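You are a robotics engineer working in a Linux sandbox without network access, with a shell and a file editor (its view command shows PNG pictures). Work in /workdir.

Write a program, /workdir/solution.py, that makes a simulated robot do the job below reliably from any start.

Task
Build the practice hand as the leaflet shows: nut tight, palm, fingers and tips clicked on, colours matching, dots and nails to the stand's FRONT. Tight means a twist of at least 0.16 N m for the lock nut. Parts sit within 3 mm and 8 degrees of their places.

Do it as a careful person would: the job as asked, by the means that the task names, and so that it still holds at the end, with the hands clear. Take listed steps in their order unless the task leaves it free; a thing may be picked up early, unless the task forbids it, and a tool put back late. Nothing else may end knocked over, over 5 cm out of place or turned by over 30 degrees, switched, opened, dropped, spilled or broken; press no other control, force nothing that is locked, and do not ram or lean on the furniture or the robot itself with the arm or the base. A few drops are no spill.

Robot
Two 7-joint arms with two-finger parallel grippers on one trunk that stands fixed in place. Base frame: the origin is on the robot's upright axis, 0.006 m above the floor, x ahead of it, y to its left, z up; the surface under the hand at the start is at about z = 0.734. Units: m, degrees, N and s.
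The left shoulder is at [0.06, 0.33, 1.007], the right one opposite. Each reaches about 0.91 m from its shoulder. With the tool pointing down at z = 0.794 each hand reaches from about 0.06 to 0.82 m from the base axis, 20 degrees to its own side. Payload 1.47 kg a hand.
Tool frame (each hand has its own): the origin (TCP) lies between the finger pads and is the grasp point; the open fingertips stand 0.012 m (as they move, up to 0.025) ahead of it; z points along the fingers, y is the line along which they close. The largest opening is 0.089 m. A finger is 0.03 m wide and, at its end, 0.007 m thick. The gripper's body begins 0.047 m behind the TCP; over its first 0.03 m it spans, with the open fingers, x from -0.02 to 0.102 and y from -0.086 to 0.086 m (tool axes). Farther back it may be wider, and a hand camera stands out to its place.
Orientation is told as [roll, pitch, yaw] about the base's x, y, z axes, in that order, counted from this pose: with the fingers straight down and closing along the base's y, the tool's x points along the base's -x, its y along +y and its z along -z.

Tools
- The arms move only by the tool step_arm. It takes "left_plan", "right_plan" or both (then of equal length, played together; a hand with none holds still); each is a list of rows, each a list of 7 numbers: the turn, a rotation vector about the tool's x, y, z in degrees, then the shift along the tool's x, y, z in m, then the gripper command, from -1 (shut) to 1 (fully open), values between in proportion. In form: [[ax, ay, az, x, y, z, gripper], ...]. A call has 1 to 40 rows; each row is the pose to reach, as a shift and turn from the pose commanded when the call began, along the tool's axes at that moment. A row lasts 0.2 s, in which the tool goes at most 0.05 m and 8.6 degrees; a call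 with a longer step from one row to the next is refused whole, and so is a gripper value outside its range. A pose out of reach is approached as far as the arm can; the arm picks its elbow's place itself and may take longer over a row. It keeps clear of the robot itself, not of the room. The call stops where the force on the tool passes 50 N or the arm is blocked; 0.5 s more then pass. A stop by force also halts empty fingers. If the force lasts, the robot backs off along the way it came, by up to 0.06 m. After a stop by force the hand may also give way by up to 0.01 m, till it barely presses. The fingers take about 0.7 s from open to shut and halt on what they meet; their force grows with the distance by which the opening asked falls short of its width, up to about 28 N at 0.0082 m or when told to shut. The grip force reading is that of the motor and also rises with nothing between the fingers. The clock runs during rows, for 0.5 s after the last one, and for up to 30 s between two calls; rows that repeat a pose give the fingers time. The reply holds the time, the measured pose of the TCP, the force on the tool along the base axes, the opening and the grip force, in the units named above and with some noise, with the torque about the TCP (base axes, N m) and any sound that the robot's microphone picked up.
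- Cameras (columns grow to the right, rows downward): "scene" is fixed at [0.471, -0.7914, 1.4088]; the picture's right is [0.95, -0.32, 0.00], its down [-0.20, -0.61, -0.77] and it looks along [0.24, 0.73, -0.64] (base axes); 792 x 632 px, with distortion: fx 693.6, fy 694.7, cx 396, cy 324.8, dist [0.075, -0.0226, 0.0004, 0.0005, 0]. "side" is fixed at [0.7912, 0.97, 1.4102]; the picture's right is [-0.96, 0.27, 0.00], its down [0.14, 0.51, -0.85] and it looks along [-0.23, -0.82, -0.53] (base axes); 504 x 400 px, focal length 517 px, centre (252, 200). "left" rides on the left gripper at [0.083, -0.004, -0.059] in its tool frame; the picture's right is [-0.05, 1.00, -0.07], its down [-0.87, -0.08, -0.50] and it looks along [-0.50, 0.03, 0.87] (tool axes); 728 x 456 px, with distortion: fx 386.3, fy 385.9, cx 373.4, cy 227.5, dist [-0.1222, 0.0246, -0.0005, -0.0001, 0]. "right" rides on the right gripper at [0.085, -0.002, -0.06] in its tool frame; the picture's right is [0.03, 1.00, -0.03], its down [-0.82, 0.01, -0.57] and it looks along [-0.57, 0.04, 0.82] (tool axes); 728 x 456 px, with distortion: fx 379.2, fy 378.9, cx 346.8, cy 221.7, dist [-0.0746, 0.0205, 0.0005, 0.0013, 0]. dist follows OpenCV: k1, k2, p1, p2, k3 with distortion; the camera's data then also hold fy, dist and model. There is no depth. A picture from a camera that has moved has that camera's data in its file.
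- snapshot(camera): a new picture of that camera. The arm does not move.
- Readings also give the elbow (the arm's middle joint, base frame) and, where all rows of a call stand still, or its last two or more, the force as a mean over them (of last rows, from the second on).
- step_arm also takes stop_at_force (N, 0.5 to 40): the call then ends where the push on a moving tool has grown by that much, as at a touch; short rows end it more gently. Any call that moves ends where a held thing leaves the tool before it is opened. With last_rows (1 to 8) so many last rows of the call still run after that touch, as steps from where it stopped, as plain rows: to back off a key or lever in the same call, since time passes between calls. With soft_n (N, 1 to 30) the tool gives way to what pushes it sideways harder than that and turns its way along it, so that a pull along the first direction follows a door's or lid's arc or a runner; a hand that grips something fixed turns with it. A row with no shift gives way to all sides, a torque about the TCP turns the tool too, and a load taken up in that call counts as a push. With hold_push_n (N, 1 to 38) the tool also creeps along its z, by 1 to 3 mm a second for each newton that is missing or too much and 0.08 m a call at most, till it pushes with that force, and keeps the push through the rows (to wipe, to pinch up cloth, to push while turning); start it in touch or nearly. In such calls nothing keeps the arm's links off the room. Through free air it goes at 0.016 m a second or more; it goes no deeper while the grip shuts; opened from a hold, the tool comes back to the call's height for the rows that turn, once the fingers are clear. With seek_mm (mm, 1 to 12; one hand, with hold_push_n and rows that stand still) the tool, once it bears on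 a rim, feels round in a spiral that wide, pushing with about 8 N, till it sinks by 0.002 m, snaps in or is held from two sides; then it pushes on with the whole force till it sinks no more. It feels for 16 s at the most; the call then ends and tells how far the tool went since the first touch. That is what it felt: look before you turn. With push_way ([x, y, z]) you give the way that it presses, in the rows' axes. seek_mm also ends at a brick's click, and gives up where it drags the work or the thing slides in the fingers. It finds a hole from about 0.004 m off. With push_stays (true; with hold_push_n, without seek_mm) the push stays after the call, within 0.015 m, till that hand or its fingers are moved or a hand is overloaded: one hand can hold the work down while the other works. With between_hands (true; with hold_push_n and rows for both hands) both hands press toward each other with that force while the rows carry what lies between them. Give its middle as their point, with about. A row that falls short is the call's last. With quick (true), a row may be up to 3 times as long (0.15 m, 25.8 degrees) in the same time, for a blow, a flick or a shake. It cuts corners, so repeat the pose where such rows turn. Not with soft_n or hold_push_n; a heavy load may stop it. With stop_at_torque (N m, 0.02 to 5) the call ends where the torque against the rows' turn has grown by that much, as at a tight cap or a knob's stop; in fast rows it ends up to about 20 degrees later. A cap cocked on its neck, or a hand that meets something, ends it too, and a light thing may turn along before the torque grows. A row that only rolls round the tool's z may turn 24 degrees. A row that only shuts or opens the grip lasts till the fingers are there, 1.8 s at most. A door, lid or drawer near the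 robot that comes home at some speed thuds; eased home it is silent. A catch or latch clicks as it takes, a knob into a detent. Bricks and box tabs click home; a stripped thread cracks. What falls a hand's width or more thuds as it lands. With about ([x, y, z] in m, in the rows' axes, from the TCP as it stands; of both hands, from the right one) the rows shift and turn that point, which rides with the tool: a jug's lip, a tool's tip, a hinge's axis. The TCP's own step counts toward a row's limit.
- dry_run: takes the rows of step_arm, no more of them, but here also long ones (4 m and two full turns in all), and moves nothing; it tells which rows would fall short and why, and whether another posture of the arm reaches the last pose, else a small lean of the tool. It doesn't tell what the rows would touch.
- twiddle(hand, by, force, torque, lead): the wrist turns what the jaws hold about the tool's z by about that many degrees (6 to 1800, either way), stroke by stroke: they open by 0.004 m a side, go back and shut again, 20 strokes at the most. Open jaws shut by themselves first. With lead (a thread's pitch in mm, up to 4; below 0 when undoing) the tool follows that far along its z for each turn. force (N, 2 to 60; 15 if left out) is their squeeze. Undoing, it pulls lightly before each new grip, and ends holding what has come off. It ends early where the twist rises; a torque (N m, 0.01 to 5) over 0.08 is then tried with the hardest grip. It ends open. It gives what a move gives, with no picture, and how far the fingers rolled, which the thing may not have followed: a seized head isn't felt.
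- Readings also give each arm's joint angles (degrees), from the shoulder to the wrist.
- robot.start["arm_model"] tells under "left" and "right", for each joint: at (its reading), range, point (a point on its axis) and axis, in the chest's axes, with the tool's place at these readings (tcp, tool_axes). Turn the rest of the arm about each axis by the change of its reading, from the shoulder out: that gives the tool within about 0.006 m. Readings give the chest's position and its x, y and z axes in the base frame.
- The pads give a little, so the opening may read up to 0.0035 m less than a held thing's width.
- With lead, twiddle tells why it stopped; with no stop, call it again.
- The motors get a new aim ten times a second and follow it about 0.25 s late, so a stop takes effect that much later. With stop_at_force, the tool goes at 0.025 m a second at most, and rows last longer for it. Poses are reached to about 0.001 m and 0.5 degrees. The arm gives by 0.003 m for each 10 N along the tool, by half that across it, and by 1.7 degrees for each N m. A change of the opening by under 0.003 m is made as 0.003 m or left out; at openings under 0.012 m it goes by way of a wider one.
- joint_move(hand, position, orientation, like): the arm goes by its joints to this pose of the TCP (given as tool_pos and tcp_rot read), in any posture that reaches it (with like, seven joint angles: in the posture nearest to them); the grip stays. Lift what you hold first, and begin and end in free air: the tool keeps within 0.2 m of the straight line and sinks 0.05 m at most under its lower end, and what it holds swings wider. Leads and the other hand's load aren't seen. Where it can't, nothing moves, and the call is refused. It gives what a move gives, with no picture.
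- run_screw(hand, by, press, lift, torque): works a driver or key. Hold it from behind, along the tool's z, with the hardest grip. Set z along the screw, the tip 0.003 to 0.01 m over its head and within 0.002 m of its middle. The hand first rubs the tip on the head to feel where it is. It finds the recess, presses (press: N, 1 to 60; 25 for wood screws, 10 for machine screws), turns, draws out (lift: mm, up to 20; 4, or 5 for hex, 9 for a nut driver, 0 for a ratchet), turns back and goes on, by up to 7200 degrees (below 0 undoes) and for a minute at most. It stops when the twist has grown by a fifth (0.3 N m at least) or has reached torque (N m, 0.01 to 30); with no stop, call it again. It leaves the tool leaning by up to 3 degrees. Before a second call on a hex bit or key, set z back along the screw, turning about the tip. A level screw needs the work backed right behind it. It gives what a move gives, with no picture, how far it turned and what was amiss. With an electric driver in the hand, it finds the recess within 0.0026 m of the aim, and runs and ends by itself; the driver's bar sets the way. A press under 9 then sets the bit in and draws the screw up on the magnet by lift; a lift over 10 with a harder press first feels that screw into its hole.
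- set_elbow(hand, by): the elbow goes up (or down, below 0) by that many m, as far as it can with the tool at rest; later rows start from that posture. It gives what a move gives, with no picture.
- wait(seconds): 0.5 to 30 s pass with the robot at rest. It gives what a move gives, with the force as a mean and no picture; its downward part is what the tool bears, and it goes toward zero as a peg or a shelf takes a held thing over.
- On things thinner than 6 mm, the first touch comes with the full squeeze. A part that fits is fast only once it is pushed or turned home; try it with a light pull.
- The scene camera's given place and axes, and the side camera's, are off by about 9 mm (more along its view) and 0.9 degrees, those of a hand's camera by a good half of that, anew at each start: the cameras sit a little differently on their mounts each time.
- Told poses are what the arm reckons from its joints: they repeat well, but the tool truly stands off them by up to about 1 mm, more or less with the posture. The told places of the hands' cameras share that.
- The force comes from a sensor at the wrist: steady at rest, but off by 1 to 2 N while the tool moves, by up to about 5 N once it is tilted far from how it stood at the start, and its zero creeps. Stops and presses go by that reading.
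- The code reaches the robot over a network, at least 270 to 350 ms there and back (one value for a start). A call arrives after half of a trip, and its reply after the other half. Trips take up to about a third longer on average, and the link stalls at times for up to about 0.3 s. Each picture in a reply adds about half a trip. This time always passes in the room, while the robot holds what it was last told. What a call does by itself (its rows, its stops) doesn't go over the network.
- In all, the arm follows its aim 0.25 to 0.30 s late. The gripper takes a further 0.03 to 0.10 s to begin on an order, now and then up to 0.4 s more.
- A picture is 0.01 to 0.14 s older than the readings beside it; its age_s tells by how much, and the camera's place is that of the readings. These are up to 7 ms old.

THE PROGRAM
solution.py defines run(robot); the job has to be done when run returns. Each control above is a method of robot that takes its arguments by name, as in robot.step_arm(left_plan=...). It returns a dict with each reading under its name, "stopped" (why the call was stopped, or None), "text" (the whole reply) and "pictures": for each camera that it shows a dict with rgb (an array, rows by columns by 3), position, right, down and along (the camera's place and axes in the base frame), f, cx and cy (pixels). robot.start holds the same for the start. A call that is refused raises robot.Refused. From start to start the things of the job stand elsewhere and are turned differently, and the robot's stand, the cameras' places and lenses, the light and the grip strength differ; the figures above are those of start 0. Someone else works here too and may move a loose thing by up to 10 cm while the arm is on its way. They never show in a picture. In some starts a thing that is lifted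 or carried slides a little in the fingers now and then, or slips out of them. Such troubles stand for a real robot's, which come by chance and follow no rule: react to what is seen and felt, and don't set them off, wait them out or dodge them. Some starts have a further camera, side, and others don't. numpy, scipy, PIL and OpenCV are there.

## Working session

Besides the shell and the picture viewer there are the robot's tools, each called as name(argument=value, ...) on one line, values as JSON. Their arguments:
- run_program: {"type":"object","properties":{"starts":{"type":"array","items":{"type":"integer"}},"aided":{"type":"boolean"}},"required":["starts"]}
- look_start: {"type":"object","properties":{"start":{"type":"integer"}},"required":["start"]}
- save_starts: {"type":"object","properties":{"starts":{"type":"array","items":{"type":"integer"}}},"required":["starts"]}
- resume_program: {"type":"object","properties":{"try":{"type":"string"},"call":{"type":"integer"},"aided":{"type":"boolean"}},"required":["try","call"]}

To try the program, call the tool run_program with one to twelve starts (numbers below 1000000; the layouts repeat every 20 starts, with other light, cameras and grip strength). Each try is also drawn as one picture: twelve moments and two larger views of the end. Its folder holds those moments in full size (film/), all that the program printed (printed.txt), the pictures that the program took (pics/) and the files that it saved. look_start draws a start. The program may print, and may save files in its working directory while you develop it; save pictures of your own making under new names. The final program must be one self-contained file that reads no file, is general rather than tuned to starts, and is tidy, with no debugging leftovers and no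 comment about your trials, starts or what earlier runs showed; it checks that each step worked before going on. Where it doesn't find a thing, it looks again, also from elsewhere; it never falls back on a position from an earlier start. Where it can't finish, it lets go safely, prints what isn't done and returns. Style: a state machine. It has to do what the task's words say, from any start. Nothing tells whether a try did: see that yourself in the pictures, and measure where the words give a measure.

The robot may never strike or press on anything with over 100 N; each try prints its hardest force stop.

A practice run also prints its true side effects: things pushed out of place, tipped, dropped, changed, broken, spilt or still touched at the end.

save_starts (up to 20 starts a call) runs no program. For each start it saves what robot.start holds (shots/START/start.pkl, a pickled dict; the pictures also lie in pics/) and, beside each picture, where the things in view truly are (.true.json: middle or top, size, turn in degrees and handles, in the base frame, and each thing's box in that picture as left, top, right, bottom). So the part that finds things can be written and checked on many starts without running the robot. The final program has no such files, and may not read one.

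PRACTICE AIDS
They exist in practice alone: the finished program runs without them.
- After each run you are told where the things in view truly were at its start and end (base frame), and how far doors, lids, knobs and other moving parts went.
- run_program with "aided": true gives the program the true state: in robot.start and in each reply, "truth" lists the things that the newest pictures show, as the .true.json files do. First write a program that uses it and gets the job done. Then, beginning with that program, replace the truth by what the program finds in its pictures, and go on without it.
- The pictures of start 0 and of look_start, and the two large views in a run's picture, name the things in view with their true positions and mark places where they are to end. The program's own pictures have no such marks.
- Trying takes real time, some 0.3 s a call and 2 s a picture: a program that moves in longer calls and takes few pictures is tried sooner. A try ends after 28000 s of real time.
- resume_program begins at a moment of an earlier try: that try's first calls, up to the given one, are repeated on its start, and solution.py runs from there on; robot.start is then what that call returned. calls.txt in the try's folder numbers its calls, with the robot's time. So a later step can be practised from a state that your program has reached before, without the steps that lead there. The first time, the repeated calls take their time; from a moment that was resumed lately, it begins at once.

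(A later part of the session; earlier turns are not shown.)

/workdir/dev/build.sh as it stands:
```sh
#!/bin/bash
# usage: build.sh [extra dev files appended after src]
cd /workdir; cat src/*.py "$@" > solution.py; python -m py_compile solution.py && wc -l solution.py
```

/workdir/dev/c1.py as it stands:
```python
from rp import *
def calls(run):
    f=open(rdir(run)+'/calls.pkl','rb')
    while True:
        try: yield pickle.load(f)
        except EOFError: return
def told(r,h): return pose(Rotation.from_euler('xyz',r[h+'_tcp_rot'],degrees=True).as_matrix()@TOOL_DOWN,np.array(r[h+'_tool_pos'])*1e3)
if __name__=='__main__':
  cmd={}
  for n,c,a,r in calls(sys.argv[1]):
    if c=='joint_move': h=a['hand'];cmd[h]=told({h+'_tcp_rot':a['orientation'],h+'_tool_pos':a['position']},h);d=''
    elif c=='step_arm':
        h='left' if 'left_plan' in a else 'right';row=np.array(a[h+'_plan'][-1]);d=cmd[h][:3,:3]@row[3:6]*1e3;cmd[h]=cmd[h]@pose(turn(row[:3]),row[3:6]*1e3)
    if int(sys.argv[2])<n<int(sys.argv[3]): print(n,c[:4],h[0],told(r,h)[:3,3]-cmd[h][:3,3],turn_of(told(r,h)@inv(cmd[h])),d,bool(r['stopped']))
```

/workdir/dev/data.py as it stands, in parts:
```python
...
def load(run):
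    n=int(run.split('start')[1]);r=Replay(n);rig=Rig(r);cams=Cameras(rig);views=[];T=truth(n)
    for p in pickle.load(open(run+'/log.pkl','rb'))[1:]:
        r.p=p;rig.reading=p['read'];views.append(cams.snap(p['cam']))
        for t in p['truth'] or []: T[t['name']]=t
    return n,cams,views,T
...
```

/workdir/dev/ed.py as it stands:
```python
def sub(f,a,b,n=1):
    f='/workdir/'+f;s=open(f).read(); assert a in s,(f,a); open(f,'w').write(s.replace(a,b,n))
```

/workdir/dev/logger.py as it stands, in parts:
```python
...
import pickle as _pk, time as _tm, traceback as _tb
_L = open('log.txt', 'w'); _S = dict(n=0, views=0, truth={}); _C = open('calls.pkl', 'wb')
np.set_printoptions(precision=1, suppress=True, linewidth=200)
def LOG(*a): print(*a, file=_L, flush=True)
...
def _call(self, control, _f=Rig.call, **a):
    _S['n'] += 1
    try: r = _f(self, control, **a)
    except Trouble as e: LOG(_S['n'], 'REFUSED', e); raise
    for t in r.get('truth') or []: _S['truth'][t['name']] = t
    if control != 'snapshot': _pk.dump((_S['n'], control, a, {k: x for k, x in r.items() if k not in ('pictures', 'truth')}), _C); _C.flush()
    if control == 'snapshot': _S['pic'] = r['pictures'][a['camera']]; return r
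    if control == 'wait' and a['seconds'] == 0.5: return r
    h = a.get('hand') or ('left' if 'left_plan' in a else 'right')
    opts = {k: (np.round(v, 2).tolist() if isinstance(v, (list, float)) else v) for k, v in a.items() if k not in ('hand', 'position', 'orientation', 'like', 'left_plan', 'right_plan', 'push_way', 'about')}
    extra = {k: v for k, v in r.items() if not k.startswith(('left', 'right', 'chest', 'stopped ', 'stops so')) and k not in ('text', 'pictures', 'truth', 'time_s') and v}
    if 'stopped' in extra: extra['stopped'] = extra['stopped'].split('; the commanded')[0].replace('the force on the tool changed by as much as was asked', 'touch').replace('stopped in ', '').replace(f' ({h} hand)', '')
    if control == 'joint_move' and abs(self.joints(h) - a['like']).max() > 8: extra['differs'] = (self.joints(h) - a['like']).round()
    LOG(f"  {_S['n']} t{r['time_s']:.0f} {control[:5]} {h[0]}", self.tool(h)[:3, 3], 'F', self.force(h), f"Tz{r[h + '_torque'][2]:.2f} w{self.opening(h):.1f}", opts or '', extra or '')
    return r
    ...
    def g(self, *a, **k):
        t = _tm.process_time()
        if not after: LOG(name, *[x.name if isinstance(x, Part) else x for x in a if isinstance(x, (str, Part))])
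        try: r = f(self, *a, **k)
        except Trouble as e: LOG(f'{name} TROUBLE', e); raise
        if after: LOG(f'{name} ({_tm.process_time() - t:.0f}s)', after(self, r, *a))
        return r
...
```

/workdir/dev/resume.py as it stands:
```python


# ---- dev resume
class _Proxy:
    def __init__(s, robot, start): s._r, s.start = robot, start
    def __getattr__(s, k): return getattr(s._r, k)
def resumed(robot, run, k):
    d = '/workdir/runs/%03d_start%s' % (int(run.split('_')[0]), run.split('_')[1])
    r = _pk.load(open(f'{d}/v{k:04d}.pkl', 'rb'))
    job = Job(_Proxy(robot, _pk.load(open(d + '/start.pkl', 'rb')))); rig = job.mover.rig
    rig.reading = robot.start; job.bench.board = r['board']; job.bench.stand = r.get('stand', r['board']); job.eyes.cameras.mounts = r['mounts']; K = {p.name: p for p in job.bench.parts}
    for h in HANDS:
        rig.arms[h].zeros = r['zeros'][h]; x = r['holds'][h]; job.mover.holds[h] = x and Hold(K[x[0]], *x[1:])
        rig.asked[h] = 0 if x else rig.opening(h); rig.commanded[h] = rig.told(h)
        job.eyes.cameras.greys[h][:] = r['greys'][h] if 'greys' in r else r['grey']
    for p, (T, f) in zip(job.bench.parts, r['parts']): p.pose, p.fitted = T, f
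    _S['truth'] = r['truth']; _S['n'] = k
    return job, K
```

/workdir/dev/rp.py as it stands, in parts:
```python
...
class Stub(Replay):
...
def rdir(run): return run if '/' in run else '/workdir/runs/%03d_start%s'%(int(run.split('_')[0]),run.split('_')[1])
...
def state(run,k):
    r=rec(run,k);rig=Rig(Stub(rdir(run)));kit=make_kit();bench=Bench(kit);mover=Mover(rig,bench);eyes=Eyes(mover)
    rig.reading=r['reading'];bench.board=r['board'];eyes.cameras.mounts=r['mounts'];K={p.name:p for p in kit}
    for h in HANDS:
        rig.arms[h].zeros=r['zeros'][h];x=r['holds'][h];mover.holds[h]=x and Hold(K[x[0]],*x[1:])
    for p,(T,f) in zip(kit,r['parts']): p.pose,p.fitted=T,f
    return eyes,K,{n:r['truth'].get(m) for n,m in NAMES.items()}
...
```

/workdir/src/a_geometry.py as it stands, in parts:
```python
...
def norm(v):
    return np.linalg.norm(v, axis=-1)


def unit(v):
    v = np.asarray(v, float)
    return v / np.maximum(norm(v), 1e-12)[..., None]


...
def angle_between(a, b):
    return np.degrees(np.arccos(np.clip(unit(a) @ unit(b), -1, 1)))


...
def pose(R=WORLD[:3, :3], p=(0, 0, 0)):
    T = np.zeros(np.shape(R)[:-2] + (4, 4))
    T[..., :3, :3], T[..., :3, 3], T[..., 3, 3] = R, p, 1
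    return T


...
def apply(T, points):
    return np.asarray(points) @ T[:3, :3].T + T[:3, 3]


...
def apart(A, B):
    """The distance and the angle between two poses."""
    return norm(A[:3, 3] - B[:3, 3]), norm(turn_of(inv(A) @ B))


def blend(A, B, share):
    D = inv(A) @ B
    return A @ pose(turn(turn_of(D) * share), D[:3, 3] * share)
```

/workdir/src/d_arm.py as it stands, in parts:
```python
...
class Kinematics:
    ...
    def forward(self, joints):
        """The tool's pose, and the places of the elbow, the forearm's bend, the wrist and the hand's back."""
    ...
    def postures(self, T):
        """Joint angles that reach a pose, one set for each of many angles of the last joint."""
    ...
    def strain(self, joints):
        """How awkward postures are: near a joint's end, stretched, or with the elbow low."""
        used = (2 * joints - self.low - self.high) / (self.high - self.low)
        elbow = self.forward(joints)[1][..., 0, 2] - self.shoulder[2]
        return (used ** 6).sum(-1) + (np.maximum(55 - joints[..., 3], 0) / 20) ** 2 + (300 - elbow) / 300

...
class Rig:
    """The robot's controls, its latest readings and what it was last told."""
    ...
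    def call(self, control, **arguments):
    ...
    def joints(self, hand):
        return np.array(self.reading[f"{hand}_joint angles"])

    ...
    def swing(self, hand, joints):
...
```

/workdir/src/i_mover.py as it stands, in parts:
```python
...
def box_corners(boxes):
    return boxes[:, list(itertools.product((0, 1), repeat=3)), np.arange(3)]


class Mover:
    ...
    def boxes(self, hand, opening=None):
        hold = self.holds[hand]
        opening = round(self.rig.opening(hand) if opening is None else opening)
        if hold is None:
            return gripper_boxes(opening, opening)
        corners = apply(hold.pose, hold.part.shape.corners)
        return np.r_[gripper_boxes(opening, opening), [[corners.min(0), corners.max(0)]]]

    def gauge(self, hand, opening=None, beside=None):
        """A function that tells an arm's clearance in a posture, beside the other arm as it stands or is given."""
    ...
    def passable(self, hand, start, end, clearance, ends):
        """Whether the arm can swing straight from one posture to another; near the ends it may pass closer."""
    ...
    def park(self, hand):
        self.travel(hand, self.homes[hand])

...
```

```bash
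cd /workdir && grep -v '^  .*w1[0-9.]*  $' runs/012_start2/log.txt | grep -v REFUSED | cut -c1-200
```

```text
0.1 ok 1.4 [-6.7 -0.   6.5  0.1 -0.  -0.3 -0.2] elbow [ 101.  305. 1301.] wrist [ 392.  123. 1228.] gap 142
0.2 ok 1.4 [-1.3  0.1  1.3  0.  -0.2  0.   0. ] elbow [ 125.  283. 1294.] wrist [ 400.  111. 1161.] gap 137
0.3 ok 1.5 [-1.3  0.   1.3  0.1 -0.4  0.3  0.1] elbow [ 144.  258. 1283.] wrist [ 398.  104. 1096.] gap 129
0.4 ok 2.0 [-1.   0.1  1.2 -0.2 -0.   0.4 -0.1] elbow [ 158.  230. 1270.] wrist [ 388.  104. 1036.] gap 119
0.5 ok 1.4 [-1.2 -0.2  1.3  0.  -0.2  0.5 -0.2] elbow [ 166.  200. 1253.] wrist [372. 112. 983.] gap 65
0.6 ok 1.2 [-0.9 -0.4  0.8 -0.  -0.3  0.3 -0.3] elbow [ 168.  171. 1234.] wrist [353. 126. 939.] gap 61
0.7 ok 1.2 [-0.6 -0.3  0.6 -0.1 -0.1  0.3 -0.3] elbow [ 163.  142. 1213.] wrist [334. 147. 906.] gap 44
0.8 ok 1.1 [-0.3 -0.3  0.3  0.1  0.1  0.2 -0.2] elbow [ 154.  115. 1190.] wrist [316. 171. 883.] gap 29
0.9 ok 1.4 [ 0.1 -0.1 -0.1  0.  -0.1 -0.   0.1] elbow [ 139.   91. 1165.] wrist [301. 196. 872.] gap 16
1.0 ok 1.1 [ 0.6  0.5 -0.5  0.  -0.1 -0.6  0.6] elbow [ 121.   70. 1139.] wrist [288. 221. 870.] gap 5
```

```bash
cd /workdir && tail -6 runs/012_start2/log.txt | cut -c1-200; cd dev; cat > q1.py <<'EOF'
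from c1 import *
eyes,K,T=state('10_2',589);m=eyes.mover;arm=m.rig.arms['left'];g=m.gauge('left');B=box_corners(m.boxes('left'))
for a,b in (([31.2, -7.3, .4, 111.7, -56.5, 92.3, -122], [85.5, 56.9, -50, 151.1, -135.4, 67.8, -143]), ([24, 7.5, -2.3, 105.1, -47.7, 76.2, -129], [87.3, 52.9, -50, 142.3, -108.1, 54.3, -167])):
  a,b=np.array(a),np.array(b)
  for s in np.linspace(0,1,11):
    q=a+s*(b-a);P,L=arm.forward(q);print(s.round(1),P[:3,3].round(),P[:3,2],P[:3,0],round(g(q)),L[2].round(),L[3].round(),apply(P,B)[...,2].min().round())
EOF
OMP_NUM_THREADS=1 python q1.py
```

```text
0.9 ok 1.4 [ 0.1 -0.1 -0.1  0.  -0.1 -0.   0.1] elbow [ 139.   91. 1165.] wrist [301. 196. 872.] gap 16
  600 t1172 joint l [529.9 290.1 809.8] F [0.5 0.1 0.6] Tz0.03 w16.0  
1.0 ok 1.1 [ 0.6  0.5 -0.5  0.  -0.1 -0.6  0.6] elbow [ 121.   70. 1139.] wrist [288. 221. 870.] gap 5
601 REFUSED joint_move was refused: it found no way there; nothing moved
  602 t1175 step_ l [529.1 290.3 910.2] F [0.5 0.2 0.2] Tz0.02 w16.0  
603 REFUSED joint_move was refused: it found no way there; nothing moved
0.0 [ 506.  300. 1145.] [ 0.29  0.8  -0.52] [-0.84 -0.05 -0.54] 145 [ 371.  138. 1295.] [ 435.  102. 1274.] 1099.0
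0.1 [ 531.  298. 1099.] [ 0.33  0.86 -0.39] [-0.89  0.13 -0.44] 142 [ 392.  123. 1228.] [ 450.   86. 1196.] 1054.0
0.2 [ 550.  292. 1054.] [ 0.4   0.88 -0.26] [-0.9   0.32 -0.3 ] 137 [ 400.  111. 1161.] [ 452.   75. 1118.] 1008.0
0.3 [ 563.  284. 1011.] [ 0.49  0.86 -0.13] [-0.87  0.48 -0.12] 129 [ 398.  104. 1096.] [ 442.   71. 1043.] 958.0
0.4 [571. 274. 969.] [ 0.6   0.8  -0.02] [-0.8   0.6   0.09] 119 [ 388.  104. 1036.] [422.  77. 974.] 912.0
0.5 [572. 266. 929.] [0.71 0.7  0.06] [-0.68  0.66  0.31] 65 [372. 112. 983.] [397.  93. 914.] 856.0
0.6 [569. 261. 893.] [0.81 0.58 0.11] [-0.54  0.65  0.53] 61 [353. 126. 939.] [370. 118. 866.] 809.0
0.7 [562. 260. 861.] [0.89 0.44 0.12] [-0.39  0.57  0.72] 44 [334. 147. 906.] [343. 151. 831.] 776.0
0.8 [552. 264. 836.] [0.95 0.31 0.1 ] [-0.23  0.43  0.87] 29 [316. 171. 883.] [319. 189. 810.] 759.0
0.9 [541. 275. 818.] [0.98 0.19 0.06] [-0.1   0.23  0.97] 16 [301. 196. 872.] [299. 229. 803.] 753.0
1.0 [530. 290. 809.] [1.   0.09 0.  ] [-0. -0.  1.] 5 [288. 221. 870.] [284. 267. 809.] 754.0
0.0 [ 587.  296. 1043.] [ 0.24  0.68 -0.69] [-0.92 -0.07 -0.39] 135 [ 465.  168. 1231.] [ 527.  128. 1214.] 1009.0
0.1 [590. 291. 997.] [ 0.27  0.75 -0.61] [-0.95  0.11 -0.28] 62 [ 467.  149. 1174.] [ 524.  106. 1147.] 967.0
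0.2 [590. 285. 955.] [ 0.32  0.79 -0.52] [-0.95  0.29 -0.13] 60 [ 462.  133. 1120.] [ 512.   89. 1083.] 924.0
0.3 [586. 279. 917.] [ 0.38  0.82 -0.43] [-0.9   0.44  0.05] 67 [ 450.  120. 1068.] [ 491.   77. 1022.] 880.0
0.4 [580. 275. 883.] [ 0.46  0.82 -0.33] [-0.8   0.55  0.24] 66 [ 433.  113. 1021.] [465.  72. 966.] 841.0
0.5 [572. 272. 856.] [ 0.55  0.79 -0.25] [-0.67  0.6   0.43] 64 [412. 111. 980.] [436.  75. 918.] 812.0
0.6 [564. 270. 834.] [ 0.64  0.75 -0.18] [-0.52  0.59  0.62] 40 [391. 115. 946.] [405.  86. 877.] 784.0
0.7 [555. 271. 818.] [ 0.72  0.68 -0.11] [-0.36  0.52  0.78] 25 [369. 122. 919.] [376. 103. 846.] 765.0
0.8 [546. 274. 808.] [ 0.8   0.6  -0.07] [-0.22  0.38  0.9 ] 16 [349. 134. 900.] [350. 125. 824.] 756.0
0.9 [539. 277. 805.] [ 0.86  0.52 -0.03] [-0.09  0.21  0.97] 12 [331. 147. 888.] [327. 150. 812.] 750.0
1.0 [532. 282. 809.] [ 0.9   0.43 -0.  ] [-0.  0.  1.] 15 [316. 161. 883.] [309. 176. 809.] 754.0
```

```bash
cd /workdir && cat > dev/e1.py <<'EOF'
def run(robot):
    job, K = resumed(robot, '10_2', 589); m = job.mover; rig = m.rig; h = 'left'; arm = rig.arms[h]
    rng = np.random.default_rng(1); out = []
    m.park(h)
    while len(out) < 260:
        R = Rotation.random(random_state=rng).as_matrix()
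        if R[2, 2] > 0.1 or R[0, 2] < -0.3: continue
        P = arm.postures(pose(R, rng.uniform([420, 150, 1090], [600, 600, 1200])))
        if not len(P): continue
        P = P[arm.strain(P) < 2.2]
        if not len(P): continue
        q = P[rng.integers(len(P))]; q0 = rig.joints(h); g = m.gauge(h)
        if abs(q - q0).max() > 170 or g(q) < 15 or not m.passable(h, q0, q, g, [(arm.forward(x)[0][:3, 3], 6) for x in (q0, q)]): continue
        rig.call('wait', seconds=0.5); t = rig.reading['time_s']
        try: r = rig.swing(h, q); out.append((q0, q, rig.joints(h), r['time_s'] - t, r['stopped']))
        except Trouble: out.append((q0, q, q0, -1, None))
    _pk.dump(out, open('out.pkl', 'wb'))
EOF
dev/build.sh dev/logger.py dev/resume.py dev/e1.py
```

```text
2201 solution.py
```

resume_program(try="010_start2", call=590, aided=true)

```text
start 2: the simulator could not run this start; take another
```

```bash
cd /workdir/dev; cat > q1.py <<'EOF'
from c1 import *
eyes,K,T=state('10_2',589);m=eyes.mover;arm=m.rig.arms['left'];g=m.gauge('left');B=box_corners(m.boxes('left'))
out=pickle.load(open(rdir('13_2')+'/out.pkl','rb'))
np.set_printoptions(precision=0)
res=np.array([o[3]-abs(o[1]-o[0]).max()/50 for o in out]);print(np.histogram(res,[-9,0,.8,1,1.2,1.4,1.6,1.8,2,2.5,3,9])[0])
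for i,(o,r) in enumerate(zip(out,res)):
    if r<0 or r>2 or o[4] or abs(o[2]-o[1]).max()>15: print(i,o[0],o[1],round(r,1),o[4] and o[4][:30],abs(o[2]-o[1]).max().round(), min(g(q) for q in np.linspace(o[0],o[1],20)).round())
EOF
OMP_NUM_THREADS=1 python q1.py | head -60
```

```text
Traceback (most recent call last):
  File "/workdir/dev/q1.py", line 3, in <module>
    out=pickle.load(open(rdir('13_2')+'/out.pkl','rb'))
                    ~~~~^^^^^^^^^^^^^^^^^^^^^^^^^^^^^^
FileNotFoundError: [Errno 2] No such file or directory: '/workdir/runs/013_start2/out.pkl'
```

```bash
cd /workdir; ls runs | tail -3; ls runs/013_start2; tail -3 runs/013_start2/log.txt; free -m; df -h /workdir | tail -1
```

```text
011_start2
012_start2
013_start2
calls.pkl
log.txt
printed.txt
solution.py
start.pkl
  854 t1710 joint l [ 427.5  459.9 1123.8] F [0.4 2.3 0.8] Tz-0.05 w0.0  
  856 t1714 joint l [ 592.   420.  1137.6] F [-1.1  1.6  0.8] Tz-0.07 w0.0  
  858 t1718 joint l [ 592.8  278.  1119.1] F [-0.8  1.6  0.8] Tz-0.07 w0.0  {'differs': array([ 21., -33.,  54.,   4., -51., -19.,  28.])}
               total        used        free      shared  buff/cache   available
Mem:            3984         346        3599          13         264        3638
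Swap:              0           0           0
/dev/vda        252G  3.0G   79G   4% /
```

```bash
cd /workdir/dev; python - <<'EOF'
from ed import sub
sub('dev/logger.py',"_L = open(","""import threading as _th, os as _os
def _bark():
    print('WATCHDOG', file=_L, flush=True); import faulthandler; faulthandler.dump_traceback(_L); _os._exit(3)
def watchdog(s):
    t = _th.Timer(s, _bark); t.daemon = True; t.start()
watchdog(5400)
_L = open(""")
sub('dev/logger.py',"LOG(_S['n'], 'REFUSED', e); raise","LOG(_S['n'], 'REFUSED', e, 'like' in a and (self.joints(a['hand']).round().tolist(), np.round(a['like']).tolist())); raise")
EOF
grep -c REFUSED ../runs/013_start2/log.txt; grep -n 'REFUSED\|stopped\|differs' ../runs/013_start2/log.txt | cut -c1-170 | head -40
cat > q1.py <<'EOF'
from c1 import *
eyes,K,T=state('10_2',589);m=eyes.mover;arm=m.rig.arms['left'];g=m.gauge('left');B=box_corners(m.boxes('left'))
np.set_printoptions(precision=0)
out=[]
for n,c,a,r in calls('13_2'):
    if c=='joint_move' and n>595: out.append((np.array(prev['left_joint angles']),np.array(a['like']),np.array(r['left_joint angles']),r['time_s']-prev['time_s'],r['stopped'],n))
    prev=r
res=np.array([o[3]-abs(o[2]-o[0]).max()/50 for o in out]);print(np.histogram(res,[-9,0,.8,1,1.2,1.4,1.6,1.8,2,2.5,3,9])[0])
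for i,(o,r) in enumerate(zip(out,res)):
    if r<0 or r>2 or o[4] or abs(o[2]-o[1]).max()>15: print(o[5],o[0],o[1],round(r,1),o[4] and o[4][:30],abs(o[2]-o[1]).max().round(), min(g(q) for q in np.linspace(o[0],o[1],20)).round())
EOF
OMP_NUM_THREADS=1 timeout 300 python q1.py | head -60
```

```text
16
2:592 REFUSED joint_move was refused: it found no way there; nothing moved
3:594 REFUSED joint_move was refused: it found no way there; nothing moved
7:602 REFUSED joint_move was refused: it found no way there; nothing moved
8:604 REFUSED joint_move was refused: it found no way there; nothing moved
9:606 REFUSED joint_move was refused: it found no way there; nothing moved
10:608 REFUSED joint_move was refused: it found no way there; nothing moved
11:610 REFUSED joint_move was refused: it found no way there; nothing moved
12:612 REFUSED joint_move was refused: it found no way there; nothing moved
13:614 REFUSED joint_move was refused: it found no way there; nothing moved
17:  622 t1206 joint l [ 563.1  560.  1098.8] F [-0.2  0.5  0.3] Tz0.01 w16.0  {'differs': array([-25.,  42., -32.,   4.,  48., -37., -21.])}
18:  624 t1209 joint l [ 597.9  426.1 1108.6] F [-0.1  1.7  0.6] Tz0.10 w16.0  {'differs': array([ -5.,  35., -59.,  -0.,  54.,   1., -30.])}
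21:630 REFUSED joint_move was refused: it found no way there; nothing moved
27:642 REFUSED joint_move was refused: it found no way there; nothing moved
28:644 REFUSED joint_move was refused: it found no way there; nothing moved
30:648 REFUSED joint_move was refused: it found no way there; nothing moved
31:650 REFUSED joint_move was refused: it found no way there; nothing moved
32:652 REFUSED joint_move was refused: it found no way there; nothing moved
33:654 REFUSED joint_move was refused: it found no way there; nothing moved
36:  660 t1276 joint l [ 560.5  197.3 1184.2] F [-0.2  0.2  0.2] Tz0.02 w0.0  {'stopped': 'stopped: the held thing left the tool', 'heard': 'thud'}
37:  662 t1280 joint l [ 522.7  439.7 1132.7] F [-0.2  0.7  0.6] Tz0.07 w0.0  {'differs': array([-7., -2., 10.,  0., -3., -0.,  2.])}
39:  666 t1287 joint l [ 475.9  486.7 1103.6] F [-0.2  0.7  0.1] Tz-0.01 w0.0  {'differs': array([-9.,  2.,  7.,  1.,  3., -3., -2.])}
42:  672 t1301 joint l [ 560.   440.  1138.5] F [0.2 0.5 0.5] Tz-0.01 w0.0  {'differs': array([ -8.,  16.,  -8.,  -1., -32.,  -2.,  36.])}
48:  684 t1331 joint l [ 507.   525.9 1180.6] F [0.1 1.4 1. ] Tz0.00 w0.0  {'differs': array([ 21.,  33., -76.,  -3.,  51.,  14., -30.])}
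53:  694 t1350 joint l [ 562.4  470.  1109.1] F [0.1 1.7 0.6] Tz0.01 w0.0  {'differs': array([-21.,  51., -73.,   4.,  70., -21., -41.])}
54:  696 t1354 joint l [ 561.7  469.1 1111. ] F [-0.8  0.3  0.3] Tz-0.05 w0.0  {'differs': array([ 10., -68.,  52.,   2., -78., -12.,  52.])}
55:  698 t1359 joint l [ 512.8  280.4 1197.5] F [0.4 1.7 0.8] Tz0.05 w0.0  {'differs': array([  2.,  14., -13.,  -2.,  13.,   8.,  -9.])}
58:  704 t1372 joint l [ 496.2  318.9 1164.5] F [-0.2  1.3  0.7] Tz0.09 w0.0  {'differs': array([-6.,  9., -7.,  1.,  9., -4., -7.])}
72:  732 t1434 joint l [ 543.4  533.1 1198.8] F [0.4 0.8 0.4] Tz-0.09 w0.0  {'differs': array([-12., -44.,  -4., -17., -63., -39.,  96.])}
82:  752 t1483 joint l [ 431.5  520.4 1151.3] F [0.1 1.4 0.7] Tz-0.02 w0.0  {'differs': array([ -5., -16.,  -9.,   0.,  14.,  -0., -13.])}
83:  754 t1486 joint l [ 490.8  190.7 1192.4] F [0.4 2.1 0.7] Tz0.03 w0.0  {'differs': array([-25., -60., -23.,  -2.,  68.,   9., -50.])}
84:  756 t1490 joint l [ 581.9  445.3 1170.7] F [0.  1.7 0.8] Tz-0.04 w0.0  {'differs': array([ -2., -19., -15.,  -1.,  24.,   5., -16.])}
87:  762 t1506 joint l [ 424.1  262.7 1152.1] F [0.4 1.1 0.3] Tz-0.14 w0.0  {'differs': array([-19., -12.,  -0.,  -2.,  15.,  20.,  -9.])}
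89:  766 t1515 joint l [ 469.3  378.6 1196.1] F [0.3 1.5 1.2] Tz-0.13 w0.0  {'differs': array([-20., -36.,   4.,  -1.,  64.,   6., -47.])}
99:  786 t1557 joint l [ 539.8  169.3 1164.3] F [0.3 1.7 1.2] Tz-0.10 w0.0  {'differs': array([-16.,  43.,   2.,  -6.,  79.,  24., -54.])}
113:  814 t1618 joint l [ 476.9  238.3 1199.2] F [-0.9  1.5  0.2] Tz0.09 w0.0  {'differs': array([-4., -3.,  9., -0., -3.,  1.,  3.])}
114:  816 t1623 joint l [ 474.3  546.1 1199.3] F [-0.8  1.3  0.6] Tz0.03 w0.0  {'differs': array([ 24., -44.,  54.,   6., -58., -28.,  34.])}
132:  852 t1705 joint l [ 551.   189.7 1092. ] F [0.1 1.5 0.9] Tz-0.12 w0.0  {'differs': array([-52.,  63.,  44.,  -7., 143.,  76., -90.])}
135:  858 t1718 joint l [ 592.8  278.  1119.1] F [-0.8  1.6  0.8] Tz-0.07 w0.0  {'differs': array([ 21., -33.,  54.,   4., -51., -19.,  28.])}
[ 0  0 62 42  3  1  5  2  1  2  0]
616 [ -28.  -16.   10.  125.  -51.   54. -115.] [ 51. -32. -48. 132.  45.  42. -63.] 2.9 None 1.0 124.0
622 [ 70. -38. -68. 106. -29.  75. 102.] [  96. -100.  -44.   99.  -78.  100.  163.] 1.0 None 48.0 166.0
624 [ 71. -57. -75. 103. -31.  63. 142.] [ 122. -103.  -52.   59.  -25.  106.  131.] 1.1 None 59.0 69.0
628 [  85.  -35. -118.  100.   45.  110.   67.] [ 59.  60. -94.  55.  29. 120. 113.] 2.7 None 3.0 34.0
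656 [ 83.  46. -54.  89. -55.  91.  63.] [ 106.   44. -129.  110.   53.   74.  -55.] 2.0 None 0.0 59.0
660 [  32.   54. -102.   36.   46.  131.   84.] [ 71. -13. -44.  99. -23.  69. -69.] 1.2 stopped (left hand): the held  3.0 63.0
672 [ 101.   57. -108.  129.  -23.   35.   34.] [  93.   53. -107.  153.    9.  -35.  101.] 1.1 None 36.0 51.0
684 [ 134.   27. -113.  116.  -15.   58.  143.] [ 97. -68. -79.  61.  -3. 111.  -3.] 0.9 None 76.0 118.0
694 [  82.  -54.  -63.   87.  -51.   87. -132.] [ 121. -104.  -30.   69.  -57.  119. -117.] 1.0 None 73.0 121.0
696 [ 100.  -54. -103.   73.   12.   98. -158.] [  55.   87. -123.   93.   49.   91. -113.] 1.0 None 78.0 27.0
732 [-124.  -62.   55.   94. -130.  -78.  -28.] [-112.  104.  116.  133. -111.   32. -109.] 1.8 None 96.0 47.0
752 [-147.  -38.   77.   72.   32.  108.  -83.] [-113.   71.  111.   97.   -8.   93. -137.] 1.1 None 16.0 102.0
754 [-119.   55.  103.   97.    7.   93. -150.] [-67.  97. 124. 111. -27.  70. -53.] 1.1 None 68.0 158.0
756 [ -92.   37.  101.  109.   42.   79. -103.] [-91.  77. 103.  92.   3.  72.  -7.] 1.1 None 24.0 163.0
762 [-90.  42. 114. 105. 110. -56.  25.] [-87.  86. 150. 149.  96. -56. -87.] 1.8 None 20.0 116.0
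766 [-80.  92. 130. 151.  69. -45.  26.] [-115.  100.  118.  140.  -24.   37.   13.] 0.9 None 64.0 107.0
786 [111. -65. -74. 150.  18. -61. 153.] [ 98. -88. -72. 136. -11.  18.  87.] 1.0 None 79.0 130.0
816 [ 148.  -21. -118.   59.  -13.  124.  -56.] [  18.   69. -139.   64.   66.  134.   41.] 1.0 None 58.0 58.0
852 [ 70. -39. -76. 107. -12.  58. 110.] [ 94. -80. -86. 151. -27. -19. -15.] 0.9 None 143.0 143.0
858 [  65.   50. -105.   87.   33.   84.  -85.] [  48.  104. -150.   66.   55.  115. -117.] 1.8 None 54.0 25.0
```

```bash
cd /workdir/dev; cat > q1.py <<'EOF'
from c1 import *
eyes,K,T=state('10_2',589);m=eyes.mover;rig=m.rig;h='left';arm=m.rig.arms['left']
np.set_printoptions(precision=0)
C={n:(a,r) for n,c,a,r in calls('13_2')}
rng=np.random.default_rng(1);n=590;data=[]
for _ in range(20000):
        if n>=658: break
        rig.reading=C[n if n in C else n-1][1]
        R = Rotation.random(random_state=rng).as_matrix()
        if R[2, 2] > 0.1 or R[0, 2] < -0.3: continue
        P = arm.postures(pose(R, rng.uniform([420, 150, 1090], [600, 600, 1200])))
        if not len(P): continue
        P = P[arm.strain(P) < 2.2]
        if not len(P): continue
        q = P[rng.integers(len(P))]; q0 = rig.joints(h); g = m.gauge(h)
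        if abs(q - q0).max() > 170 or g(q) < 15 or not m.passable(h, q0, q, g, [(arm.forward(x)[0][:3, 3], 6) for x in (q0, q)]): continue
        n+=2
        if n in C:
            assert abs(q-C[n][0]['like']).max()<1,n
            q=np.array(C[n][1]['left_joint angles']);data.append((q0,q,C[n][1]['time_s']-C[n-1][1]['time_s']-abs(q-q0).max()/50,n))
        else: data.append((q0,q,9,n))
for a,b,r in (([31.2, -7.3, .4, 111.7, -56.5, 92.3, -122], [85.5, 56.9, -50, 151.1, -135.4, 67.8, -143],9), ([24, 7.5, -2.3, 105.1, -47.7, 76.2, -129], [87.3, 52.9, -50, 142.3, -108.1, 54.3, -167],9),([-46.3, 9.7, 43.0, 139.7, -50.4, 4.5, -74.3], [-70.6, 79.8, 35.9, 134.2, -77.3, -56, -33],5)): data.append((np.array(a),np.array(b),r,0))
C={n:(a,r) for n,c,a,r in calls('11_2')}
for n in (591,592,595,596): q0,q=(np.array(C[k][1]['left_joint angles']) for k in (n-1,n));data.append((q0,q,C[n][1]['time_s']-C[n-1][1]['time_s']-abs(q-q0).max()/50,n))
pickle.dump(data,open('held.pkl','wb'))
for q0,q,res,n in sorted(data,key=itemgetter(2)):
    P=arm.forward(np.linspace(q0,q,31))[0];u=P[:,2,:3]
    t0=np.array([angle_between(x,u[0]) for x in u]);t1=np.array([angle_between(x,u[-1]) for x in u])
    geo=max(apart(p,blend(P[0],P[-1],s))[1] for p,s in zip(P,np.linspace(0,1,31)))
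    print(n,'%.1f end %3.0f max0 %3.0f over %3.0f over1 %3.0f sum %3.0f geo %3.0f tot %3.0f dq %3.0f'%(res,t0[-1],t0.max(),t0.max()-t0[-1],t1.max()-t1[0],(t0+t1).max()-t0[-1],geo,apart(P[0],P[-1])[1],abs(q-q0).max()))
EOF
OMP_NUM_THREADS=1 timeout 300 python q1.py | head -60
```

```text
658 0.9 end   8 max0  17 over   9 over1   1 sum  18 geo  14 tot 141 dq 139
618 1.0 end  98 max0  98 over   0 over1   0 sum  24 geo  15 tot 146 dq 156
636 1.0 end  42 max0  42 over   0 over1   0 sum   4 geo  15 tot  44 dq 121
622 1.0 end  33 max0  33 over   0 over1   0 sum   2 geo   2 tot  56 dq  40
620 1.0 end  32 max0  32 over   0 over1   0 sum   0 geo   2 tot  32 dq  55
640 1.0 end  21 max0  21 over   0 over1   0 sum   5 geo   5 tot  85 dq  78
646 1.1 end  95 max0  95 over   0 over1   0 sum   1 geo  31 tot 104 dq 112
596 1.1 end  46 max0  46 over   0 over1   0 sum   5 geo   7 tot  63 dq  52
592 1.1 end  31 max0  31 over   0 over1   0 sum   0 geo   1 tot  33 dq  22
591 1.1 end  31 max0  31 over   0 over1   0 sum   0 geo   1 tot  33 dq  22
595 1.1 end  47 max0  47 over   0 over1   0 sum   1 geo   2 tot  64 dq  36
596 1.1 end  47 max0  47 over   0 over1   0 sum   1 geo   2 tot  64 dq  36
624 1.1 end  52 max0  52 over   0 over1   0 sum   8 geo   9 tot  75 dq  60
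600 1.3 end  33 max0  33 over   0 over1   0 sum   4 geo  11 tot  50 dq  66
632 1.5 end  64 max0  64 over   0 over1   0 sum   1 geo  31 tot 153 dq  89
598 1.7 end  45 max0  45 over   0 over1   0 sum   1 geo   9 tot  50 dq  88
638 1.8 end  91 max0  91 over   0 over1   4 sum  23 geo  45 tot  91 dq 112
626 1.8 end  12 max0  12 over   0 over1   0 sum   0 geo   4 tot  15 dq  41
634 1.9 end  82 max0  82 over   0 over1   0 sum  24 geo   7 tot 162 dq  92
656 2.0 end  69 max0  76 over   7 over1   0 sum  37 geo  40 tot  90 dq 118
628 2.7 end 123 max0 123 over   0 over1   0 sum   2 geo   4 tot 128 dq  93
616 2.9 end 101 max0 101 over   0 over1   0 sum  37 geo  27 tot 140 dq  96
0 5.0 end 104 max0 104 over   0 over1   0 sum   2 geo   4 tot 113 dq  70
592 9.0 end 105 max0 105 over   0 over1   0 sum  18 geo  29 tot 111 dq 119
594 9.0 end  91 max0  91 over   0 over1   2 sum  38 geo  27 tot 138 dq 108
602 9.0 end  32 max0  63 over  31 over1   2 sum  64 geo  44 tot 139 dq 163
604 9.0 end  79 max0  79 over   0 over1   2 sum  31 geo  28 tot 118 dq 102
606 9.0 end 104 max0 104 over   0 over1   0 sum   0 geo  17 tot 113 dq  81
608 9.0 end  23 max0  42 over  20 over1  29 sum  71 geo 177 tot 119 dq 168
610 9.0 end  24 max0  56 over  32 over1  21 sum  75 geo  42 tot 160 dq 145
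612 9.0 end  41 max0  45 over   4 over1   8 sum  44 geo  33 tot 132 dq 123
614 9.0 end 128 max0 132 over   4 over1   0 sum  44 geo 177 tot 179 dq 146
630 9.0 end  55 max0  55 over   0 over1  22 sum  64 geo  38 tot 162 dq 145
642 9.0 end   7 max0  48 over  41 over1  48 sum  96 geo 176 tot 170 dq 155
644 9.0 end  93 max0  93 over   0 over1   0 sum   1 geo  14 tot  93 dq 162
648 9.0 end 127 max0 136 over   9 over1  10 sum  68 geo 180 tot 165 dq 136
650 9.0 end 124 max0 124 over   0 over1   0 sum  13 geo   5 tot 150 dq  77
652 9.0 end  88 max0  89 over   1 over1   0 sum  42 geo  34 tot 124 dq 132
654 9.0 end 147 max0 147 over   0 over1   1 sum  24 geo 178 tot 179 dq  93
0 9.0 end 123 max0 123 over   0 over1   0 sum  14 geo   5 tot 155 dq  79
0 9.0 end 113 max0 113 over   0 over1   0 sum   9 geo   8 tot 147 dq  63
```

```bash
cd /workdir/dev; cat > q1.py <<'EOF'
from c1 import *
eyes,K,T=state('10_2',589);m=eyes.mover;rig=m.rig;h='left';arm=m.rig.arms['left']
np.set_printoptions(precision=0)
data=pickle.load(open('held.pkl','rb'))
for q0,q,res,n in sorted(data,key=itemgetter(2)):
    P=arm.forward(np.linspace(q0,q,31))[0];u=P[:,2,:3]
    el=np.degrees(np.arcsin(u));ov=np.maximum(el.max(0)-el[[0,-1]].max(0),el[[0,-1]].min(0)-el.min(0))
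    z=P[:,:3,2];z0=np.array([angle_between(x,z[0]) for x in z]);z1=np.array([angle_between(x,z[-1]) for x in z])
    G=np.array([blend(P[0],P[-1],s) for s in np.linspace(0,1,31)])
    gu=max(angle_between(a,b) for a,b in zip(u,G[:,2,:3]))
    t0=np.array([angle_between(x,u[0]) for x in u]);t1=np.array([angle_between(x,u[-1]) for x in u])
    r0=np.array([apart(p,P[0])[1] for p in P]);r1=np.array([apart(p,P[-1])[1] for p in P])
    if res>1.2 or t0[-1]>60: print(n,'%.1f'%res,ov,'minmax up %3.0f z %3.0f R %3.0f gu %3.0f dev %3.0f'%(np.minimum(t0,t1).max(),np.minimum(z0,z1).max(),np.minimum(r0,r1).max(),gu,norm(P[:,:3,3]-G[:,:3,3]).max()))
EOF
OMP_NUM_THREADS=1 timeout 300 python q1.py | head -60
```

```text
618 1.0 [ 3. 32.  0.] minmax up  59 z  17 R  72 gu  11 dev  15
646 1.1 [1. 0. 0.] minmax up  46 z  58 R  58 gu  12 dev 139
600 1.3 [1. 3. 0.] minmax up  18 z  18 R  25 gu  10 dev  66
632 1.5 [0. 0. 1.] minmax up  31 z  26 R  79 gu  24 dev 106
598 1.7 [0. 0. 1.] minmax up  23 z  18 R  25 gu   6 dev  69
638 1.8 [24.  6.  6.] minmax up  54 z  50 R  57 gu  43 dev 115
626 1.8 [0. 0. 1.] minmax up   6 z   5 R   8 gu   3 dev  19
634 1.9 [18.  2. 11.] minmax up  51 z  28 R  79 gu   4 dev  50
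656 2.0 [30. 14. 13.] minmax up  48 z  55 R  59 gu  33 dev 101
628 2.7 [ 0.  5. 32.] minmax up  61 z  60 R  62 gu   2 dev 129
616 2.9 [ 1. 42. 25.] minmax up  67 z  51 R  72 gu  27 dev  36
0 5.0 [ 0. 10.  0.] minmax up  52 z  36 R  56 gu   3 dev  46
592 9.0 [ 1. 34.  0.] minmax up  61 z  45 R  62 gu  28 dev  65
594 9.0 [ 3. 40.  0.] minmax up  64 z  33 R  72 gu  26 dev  54
602 9.0 [27. 33. 13.] minmax up  33 z  37 R  79 gu  44 dev  85
604 9.0 [13. 19. 17.] minmax up  52 z  27 R  65 gu  25 dev 149
606 9.0 [6. 0. 0.] minmax up  51 z  50 R  58 gu  16 dev 107
608 9.0 [36.  8. 41.] minmax up  42 z  58 R 127 gu  40 dev 155
610 9.0 [29. 34. 28.] minmax up  45 z  41 R  86 gu  41 dev  72
612 9.0 [ 8. 21. 37.] minmax up  42 z  47 R  69 gu  25 dev 106
614 9.0 [10. 58. 19.] minmax up  85 z  49 R  89 gu 142 dev  84
630 9.0 [43. 11. 34.] minmax up  52 z  56 R  87 gu  36 dev 110
642 9.0 [37. 39. 39.] minmax up  48 z  41 R 101 gu  53 dev 146
644 9.0 [0. 2. 0.] minmax up  46 z  45 R  47 gu   8 dev 140
648 9.0 [14. 23. 66.] minmax up  97 z  82 R 100 gu 155 dev  99
650 9.0 [ 5.  0. 38.] minmax up  67 z  70 R  74 gu   4 dev  64
652 9.0 [15.  2. 45.] minmax up  65 z  68 R  68 gu  34 dev 119
654 9.0 [ 4.  0. 70.] minmax up  85 z  87 R  89 gu 146 dev  75
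0 9.0 [ 0. 46.  7.] minmax up  67 z  40 R  76 gu   4 dev  79
0 9.0 [ 0. 29.  0.] minmax up  60 z  32 R  74 gu   6 dev  74
```

```bash
cd /workdir/dev; cat > q1.py <<'EOF'
from c1 import *
np.set_printoptions(precision=0)
rows=[]
for run in ('13_2','12_2','11_2','10_2','10_3','10_7'):
  rig=Rig(Stub(rdir(run)))
  for n,c,a,r in calls(run):
    if c=='joint_move' and not r['stopped']:
        h=a['hand'];arm=rig.arms[h];q=np.array(a['like']);got=np.array(r[h+'_joint angles']);P,L=arm.forward(q);L2=arm.forward(got)[1]
        w=unit(L[2]-arm.shoulder);e=L[0]-arm.shoulder;e=e-w*(e@w);up=Z-w*w[2]
        rows.append((abs(got-q).max(),norm(L2-L).max(),L[0,2]-1007,L2[0,2]-1007,angle_between(e,up),arm.strain(q),q,run,n,L[0,2]-L[2,2],L[0,2]-P[2,3]))
rows.sort(key=itemgetter(2))
for i,r in enumerate(rows):
    if i<28 or r[0]>8: print('%4.0f %4.0f | ez %4.0f -> %4.0f sw %3.0f st %.1f'%r[:6],r[6],r[7],r[8],'e-w %.0f e-t %.0f'%r[9:])
print(len(rows))
EOF
OMP_NUM_THREADS=1 timeout 300 python q1.py | head -60
```

```text
  96  223 | ez  -47 ->  167 sw 112 st 1.9 [-112.  104.  116.  133. -111.   32. -109.] 13_2 732 e-w -171 e-t -239
  59  155 | ez  -33 ->   96 sw 130 st 1.9 [ 122. -103.  -52.   59.  -25.  106.  131.] 13_2 624 e-w -100 e-t -135
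  73  223 | ez  -28 ->  164 sw 150 st 1.9 [ 121. -104.  -30.   69.  -57.  119. -117.] 13_2 694 e-w -196 e-t -130
  54  161 | ez  -27 ->  100 sw 150 st 2.1 [  48.  104. -150.   66.   55.  115. -117.] 13_2 858 e-w -184 e-t -139
  64  203 | ez  -25 ->  152 sw 107 st 1.6 [-115.  100.  118.  140.  -24.   37.   13.] 13_2 766 e-w -164 e-t -214
  48  210 | ez  -12 ->  169 sw 130 st 2.1 [  96. -100.  -44.   99.  -78.  100.  163.] 13_2 622 e-w -246 e-t -103
  68  285 | ez   -9 ->  240 sw 116 st 1.5 [-67.  97. 124. 111. -27.  70. -53.] 13_2 754 e-w -198 e-t -195
   0    0 | ez    9 ->    9 sw  38 st 1.2 [ -41.   80.   37.   59.   27.  111. -129.] 11_2 591 e-w 159 e-t 207
   2   13 | ez   13 ->   23 sw 100 st 1.6 [-78.  94. 130. 151.  69. -48.  25.] 13_2 764 e-w -169 e-t -87
   1    1 | ez   15 ->   15 sw  49 st 1.2 [ -19.   80.   50.   51.   22.   52. -111.] 10_2 91 e-w 91 e-t 204
  79  221 | ez   27 ->  220 sw  93 st 1.2 [ 98. -88. -72. 136. -11.  18.  87.] 13_2 786 e-w -83 e-t -129
  78  288 | ez   45 ->  273 sw 111 st 1.2 [  55.   87. -123.   93.   49.   91. -113.] 13_2 696 e-w -190 e-t -59
 143  338 | ez   53 ->  291 sw  81 st 1.1 [ 94. -80. -86. 151. -27. -19. -15.] 13_2 852 e-w 30 e-t -32
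  20  110 | ez   67 ->  124 sw  95 st 1.6 [-87.  86. 150. 149.  96. -56. -87.] 13_2 762 e-w -191 e-t -78
   0    2 | ez   71 ->   69 sw  61 st 1.4 [ -89.   71.   61.  132.   59.   37. -159.] 11_2 595 e-w 198 e-t 268
   2    5 | ez   74 ->   79 sw  89 st 0.9 [112. -78. -74. 108. -25.  59. -57.] 13_2 790 e-w -88 e-t -15
  24   85 | ez   79 ->  157 sw  89 st 0.9 [-91.  77. 103.  92.   3.  72.  -7.] 13_2 756 e-w -92 e-t -85
   1    1 | ez   87 ->   87 sw  40 st 1.2 [ -19.   66.   45.   55.  -49.   74. -153.] 10_2 547 e-w 43 e-t 289
  70  250 | ez   97 ->  222 sw  83 st 0.9 [ 64. -79. -40. 147.  10.  15. -90.] 10_2 2 e-w -140 e-t -209
   0    2 | ez   99 ->   99 sw  27 st 0.9 [ -18.   62.   31.   56.  -37.   64. -133.] 10_2 295 e-w 59 e-t 297
   8   22 | ez   99 ->  120 sw  74 st 1.5 [ -96.   71.   95.  127. -156.  -42.  125.] 13_2 734 e-w 18 e-t 13
   2    2 | ez  109 ->  108 sw   1 st 0.7 [ 25.  58.  -2.  59. -18.  36.  37.] 10_2 96 e-w 90 e-t 274
 126  272 | ez  112 ->  278 sw  79 st 0.8 [ 63. -77. -27. 147.  19.  17. -79.] 10_7 2 e-w -163 e-t -236
   1    2 | ez  113 ->  113 sw   1 st 0.6 [27. 57. -2. 57.  1. 63. 15.] 10_2 722 e-w 69 e-t 312
  16   73 | ez  116 ->  178 sw  87 st 1.0 [-113.   71.  111.   97.   -8.   93. -137.] 13_2 752 e-w -133 e-t -29
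   0    1 | ez  118 ->  118 sw  28 st 0.8 [ -34.   58.   34.   67.   15.  102. -124.] 11_2 592 e-w 95 e-t 263
   0    0 | ez  118 ->  118 sw  28 st 0.8 [ -34.   58.   34.   67.   15.  102. -124.] 11_2 590 e-w 95 e-t 263
   1    3 | ez  118 ->  117 sw  23 st 0.7 [ -15.   58.   28.   71.   45.   57. -111.] 10_2 257 e-w 124 e-t 271
  76  156 | ez  119 ->  213 sw  88 st 0.7 [ 97. -68. -79.  61.  -3. 111.  -3.] 13_2 684 e-w -135 e-t -55
   9   43 | ez  120 ->  154 sw  99 st 0.7 [108. -71. -59.  86. -28. 105. -67.] 13_2 704 e-w -197 e-t -38
  58  193 | ez  141 ->  264 sw 123 st 0.9 [  18.   69. -139.   64.   66.  134.   41.] 13_2 816 e-w -272 e-t -50
  14   61 | ez  156 ->  203 sw  67 st 0.6 [103. -58. -87.  90.  26.  93.  79.] 13_2 698 e-w -55 e-t -35
  23   28 | ez  161 ->  177 sw  61 st 0.6 [-57. -63.  51. 150.  -2.   2. -35.] 10_2 499 e-w -19 e-t -37
  26  126 | ez  180 ->  257 sw  53 st 0.6 [-54. -52.  91. 143.  53. -53. -45.] 10_2 520 e-w 142 e-t -19
  36   80 | ez  188 ->  123 sw  53 st 0.6 [  93.   53. -107.  153.    9.  -35.  101.] 13_2 672 e-w 109 e-t 57
 186  172 | ez  206 ->  274 sw  37 st 0.8 [-80. -41. 113. 131.  68. -76. -50.] 10_2 1036 e-w 204 e-t 9
 178  152 | ez  257 ->  223 sw  25 st 0.5 [-62. -26. 106. 139.  52. -72. -66.] 10_2 524 e-w 220 e-t 59
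  10   13 | ez  259 ->  257 sw  13 st 0.9 [ 139.  -20. -150.   65.    3.  113. -109.] 13_2 662 e-w -118 e-t 134
   9   13 | ez  269 ->  265 sw  21 st 0.7 [ 153.  -18. -127.   60.   -9.  124.  -59.] 13_2 814 e-w -180 e-t 77
   8    3 | ez  290 ->  290 sw   3 st 0.1 [ 43.   4. -44. 126.  79.  45. -91.] 10_2 1125 e-w 154 e-t 320
  23    4 | ez  291 ->  291 sw   1 st 0.2 [ 67.   2. -15. 151.  39. -38. -33.] 10_2 1121 e-w 270 e-t 323
   9   18 | ez  292 ->  289 sw  11 st 0.9 [ 153.   19. -153.  128.  -52.   68.  -15.] 13_2 666 e-w 47 e-t 195
  10    1 | ez  292 ->  292 sw   0 st 0.2 [ 71.   1. -19. 152.  39. -39. -33.] 10_2 945 e-w 271 e-t 324
  12    1 | ez  293 ->  293 sw   0 st 0.0 [ 54.   0. -31. 113. -27.  24.  18.] 10_2 713 e-w 65 e-t 193
   9    1 | ez  293 ->  293 sw   0 st 0.1 [ 20.   0. -34. 137.  55.  73. 104.] 10_2 792 e-w 199 e-t 390
  11    6 | ez  294 ->  294 sw   3 st 0.0 [-45.  -3.  64. 118. -48.   3. -83.] 10_2 361 e-w 81 e-t 158
   8   10 | ez  294 ->  293 sw   4 st 0.3 [-134.    4.  116.  104.   68.   88.  -75.] 10_2 1040 e-w -0 e-t 95
  15   10 | ez  295 ->  295 sw   2 st 0.1 [ 51.  -3. -32. 151.  11. -15.  11.] 10_2 832 e-w 248 e-t 363
698
```

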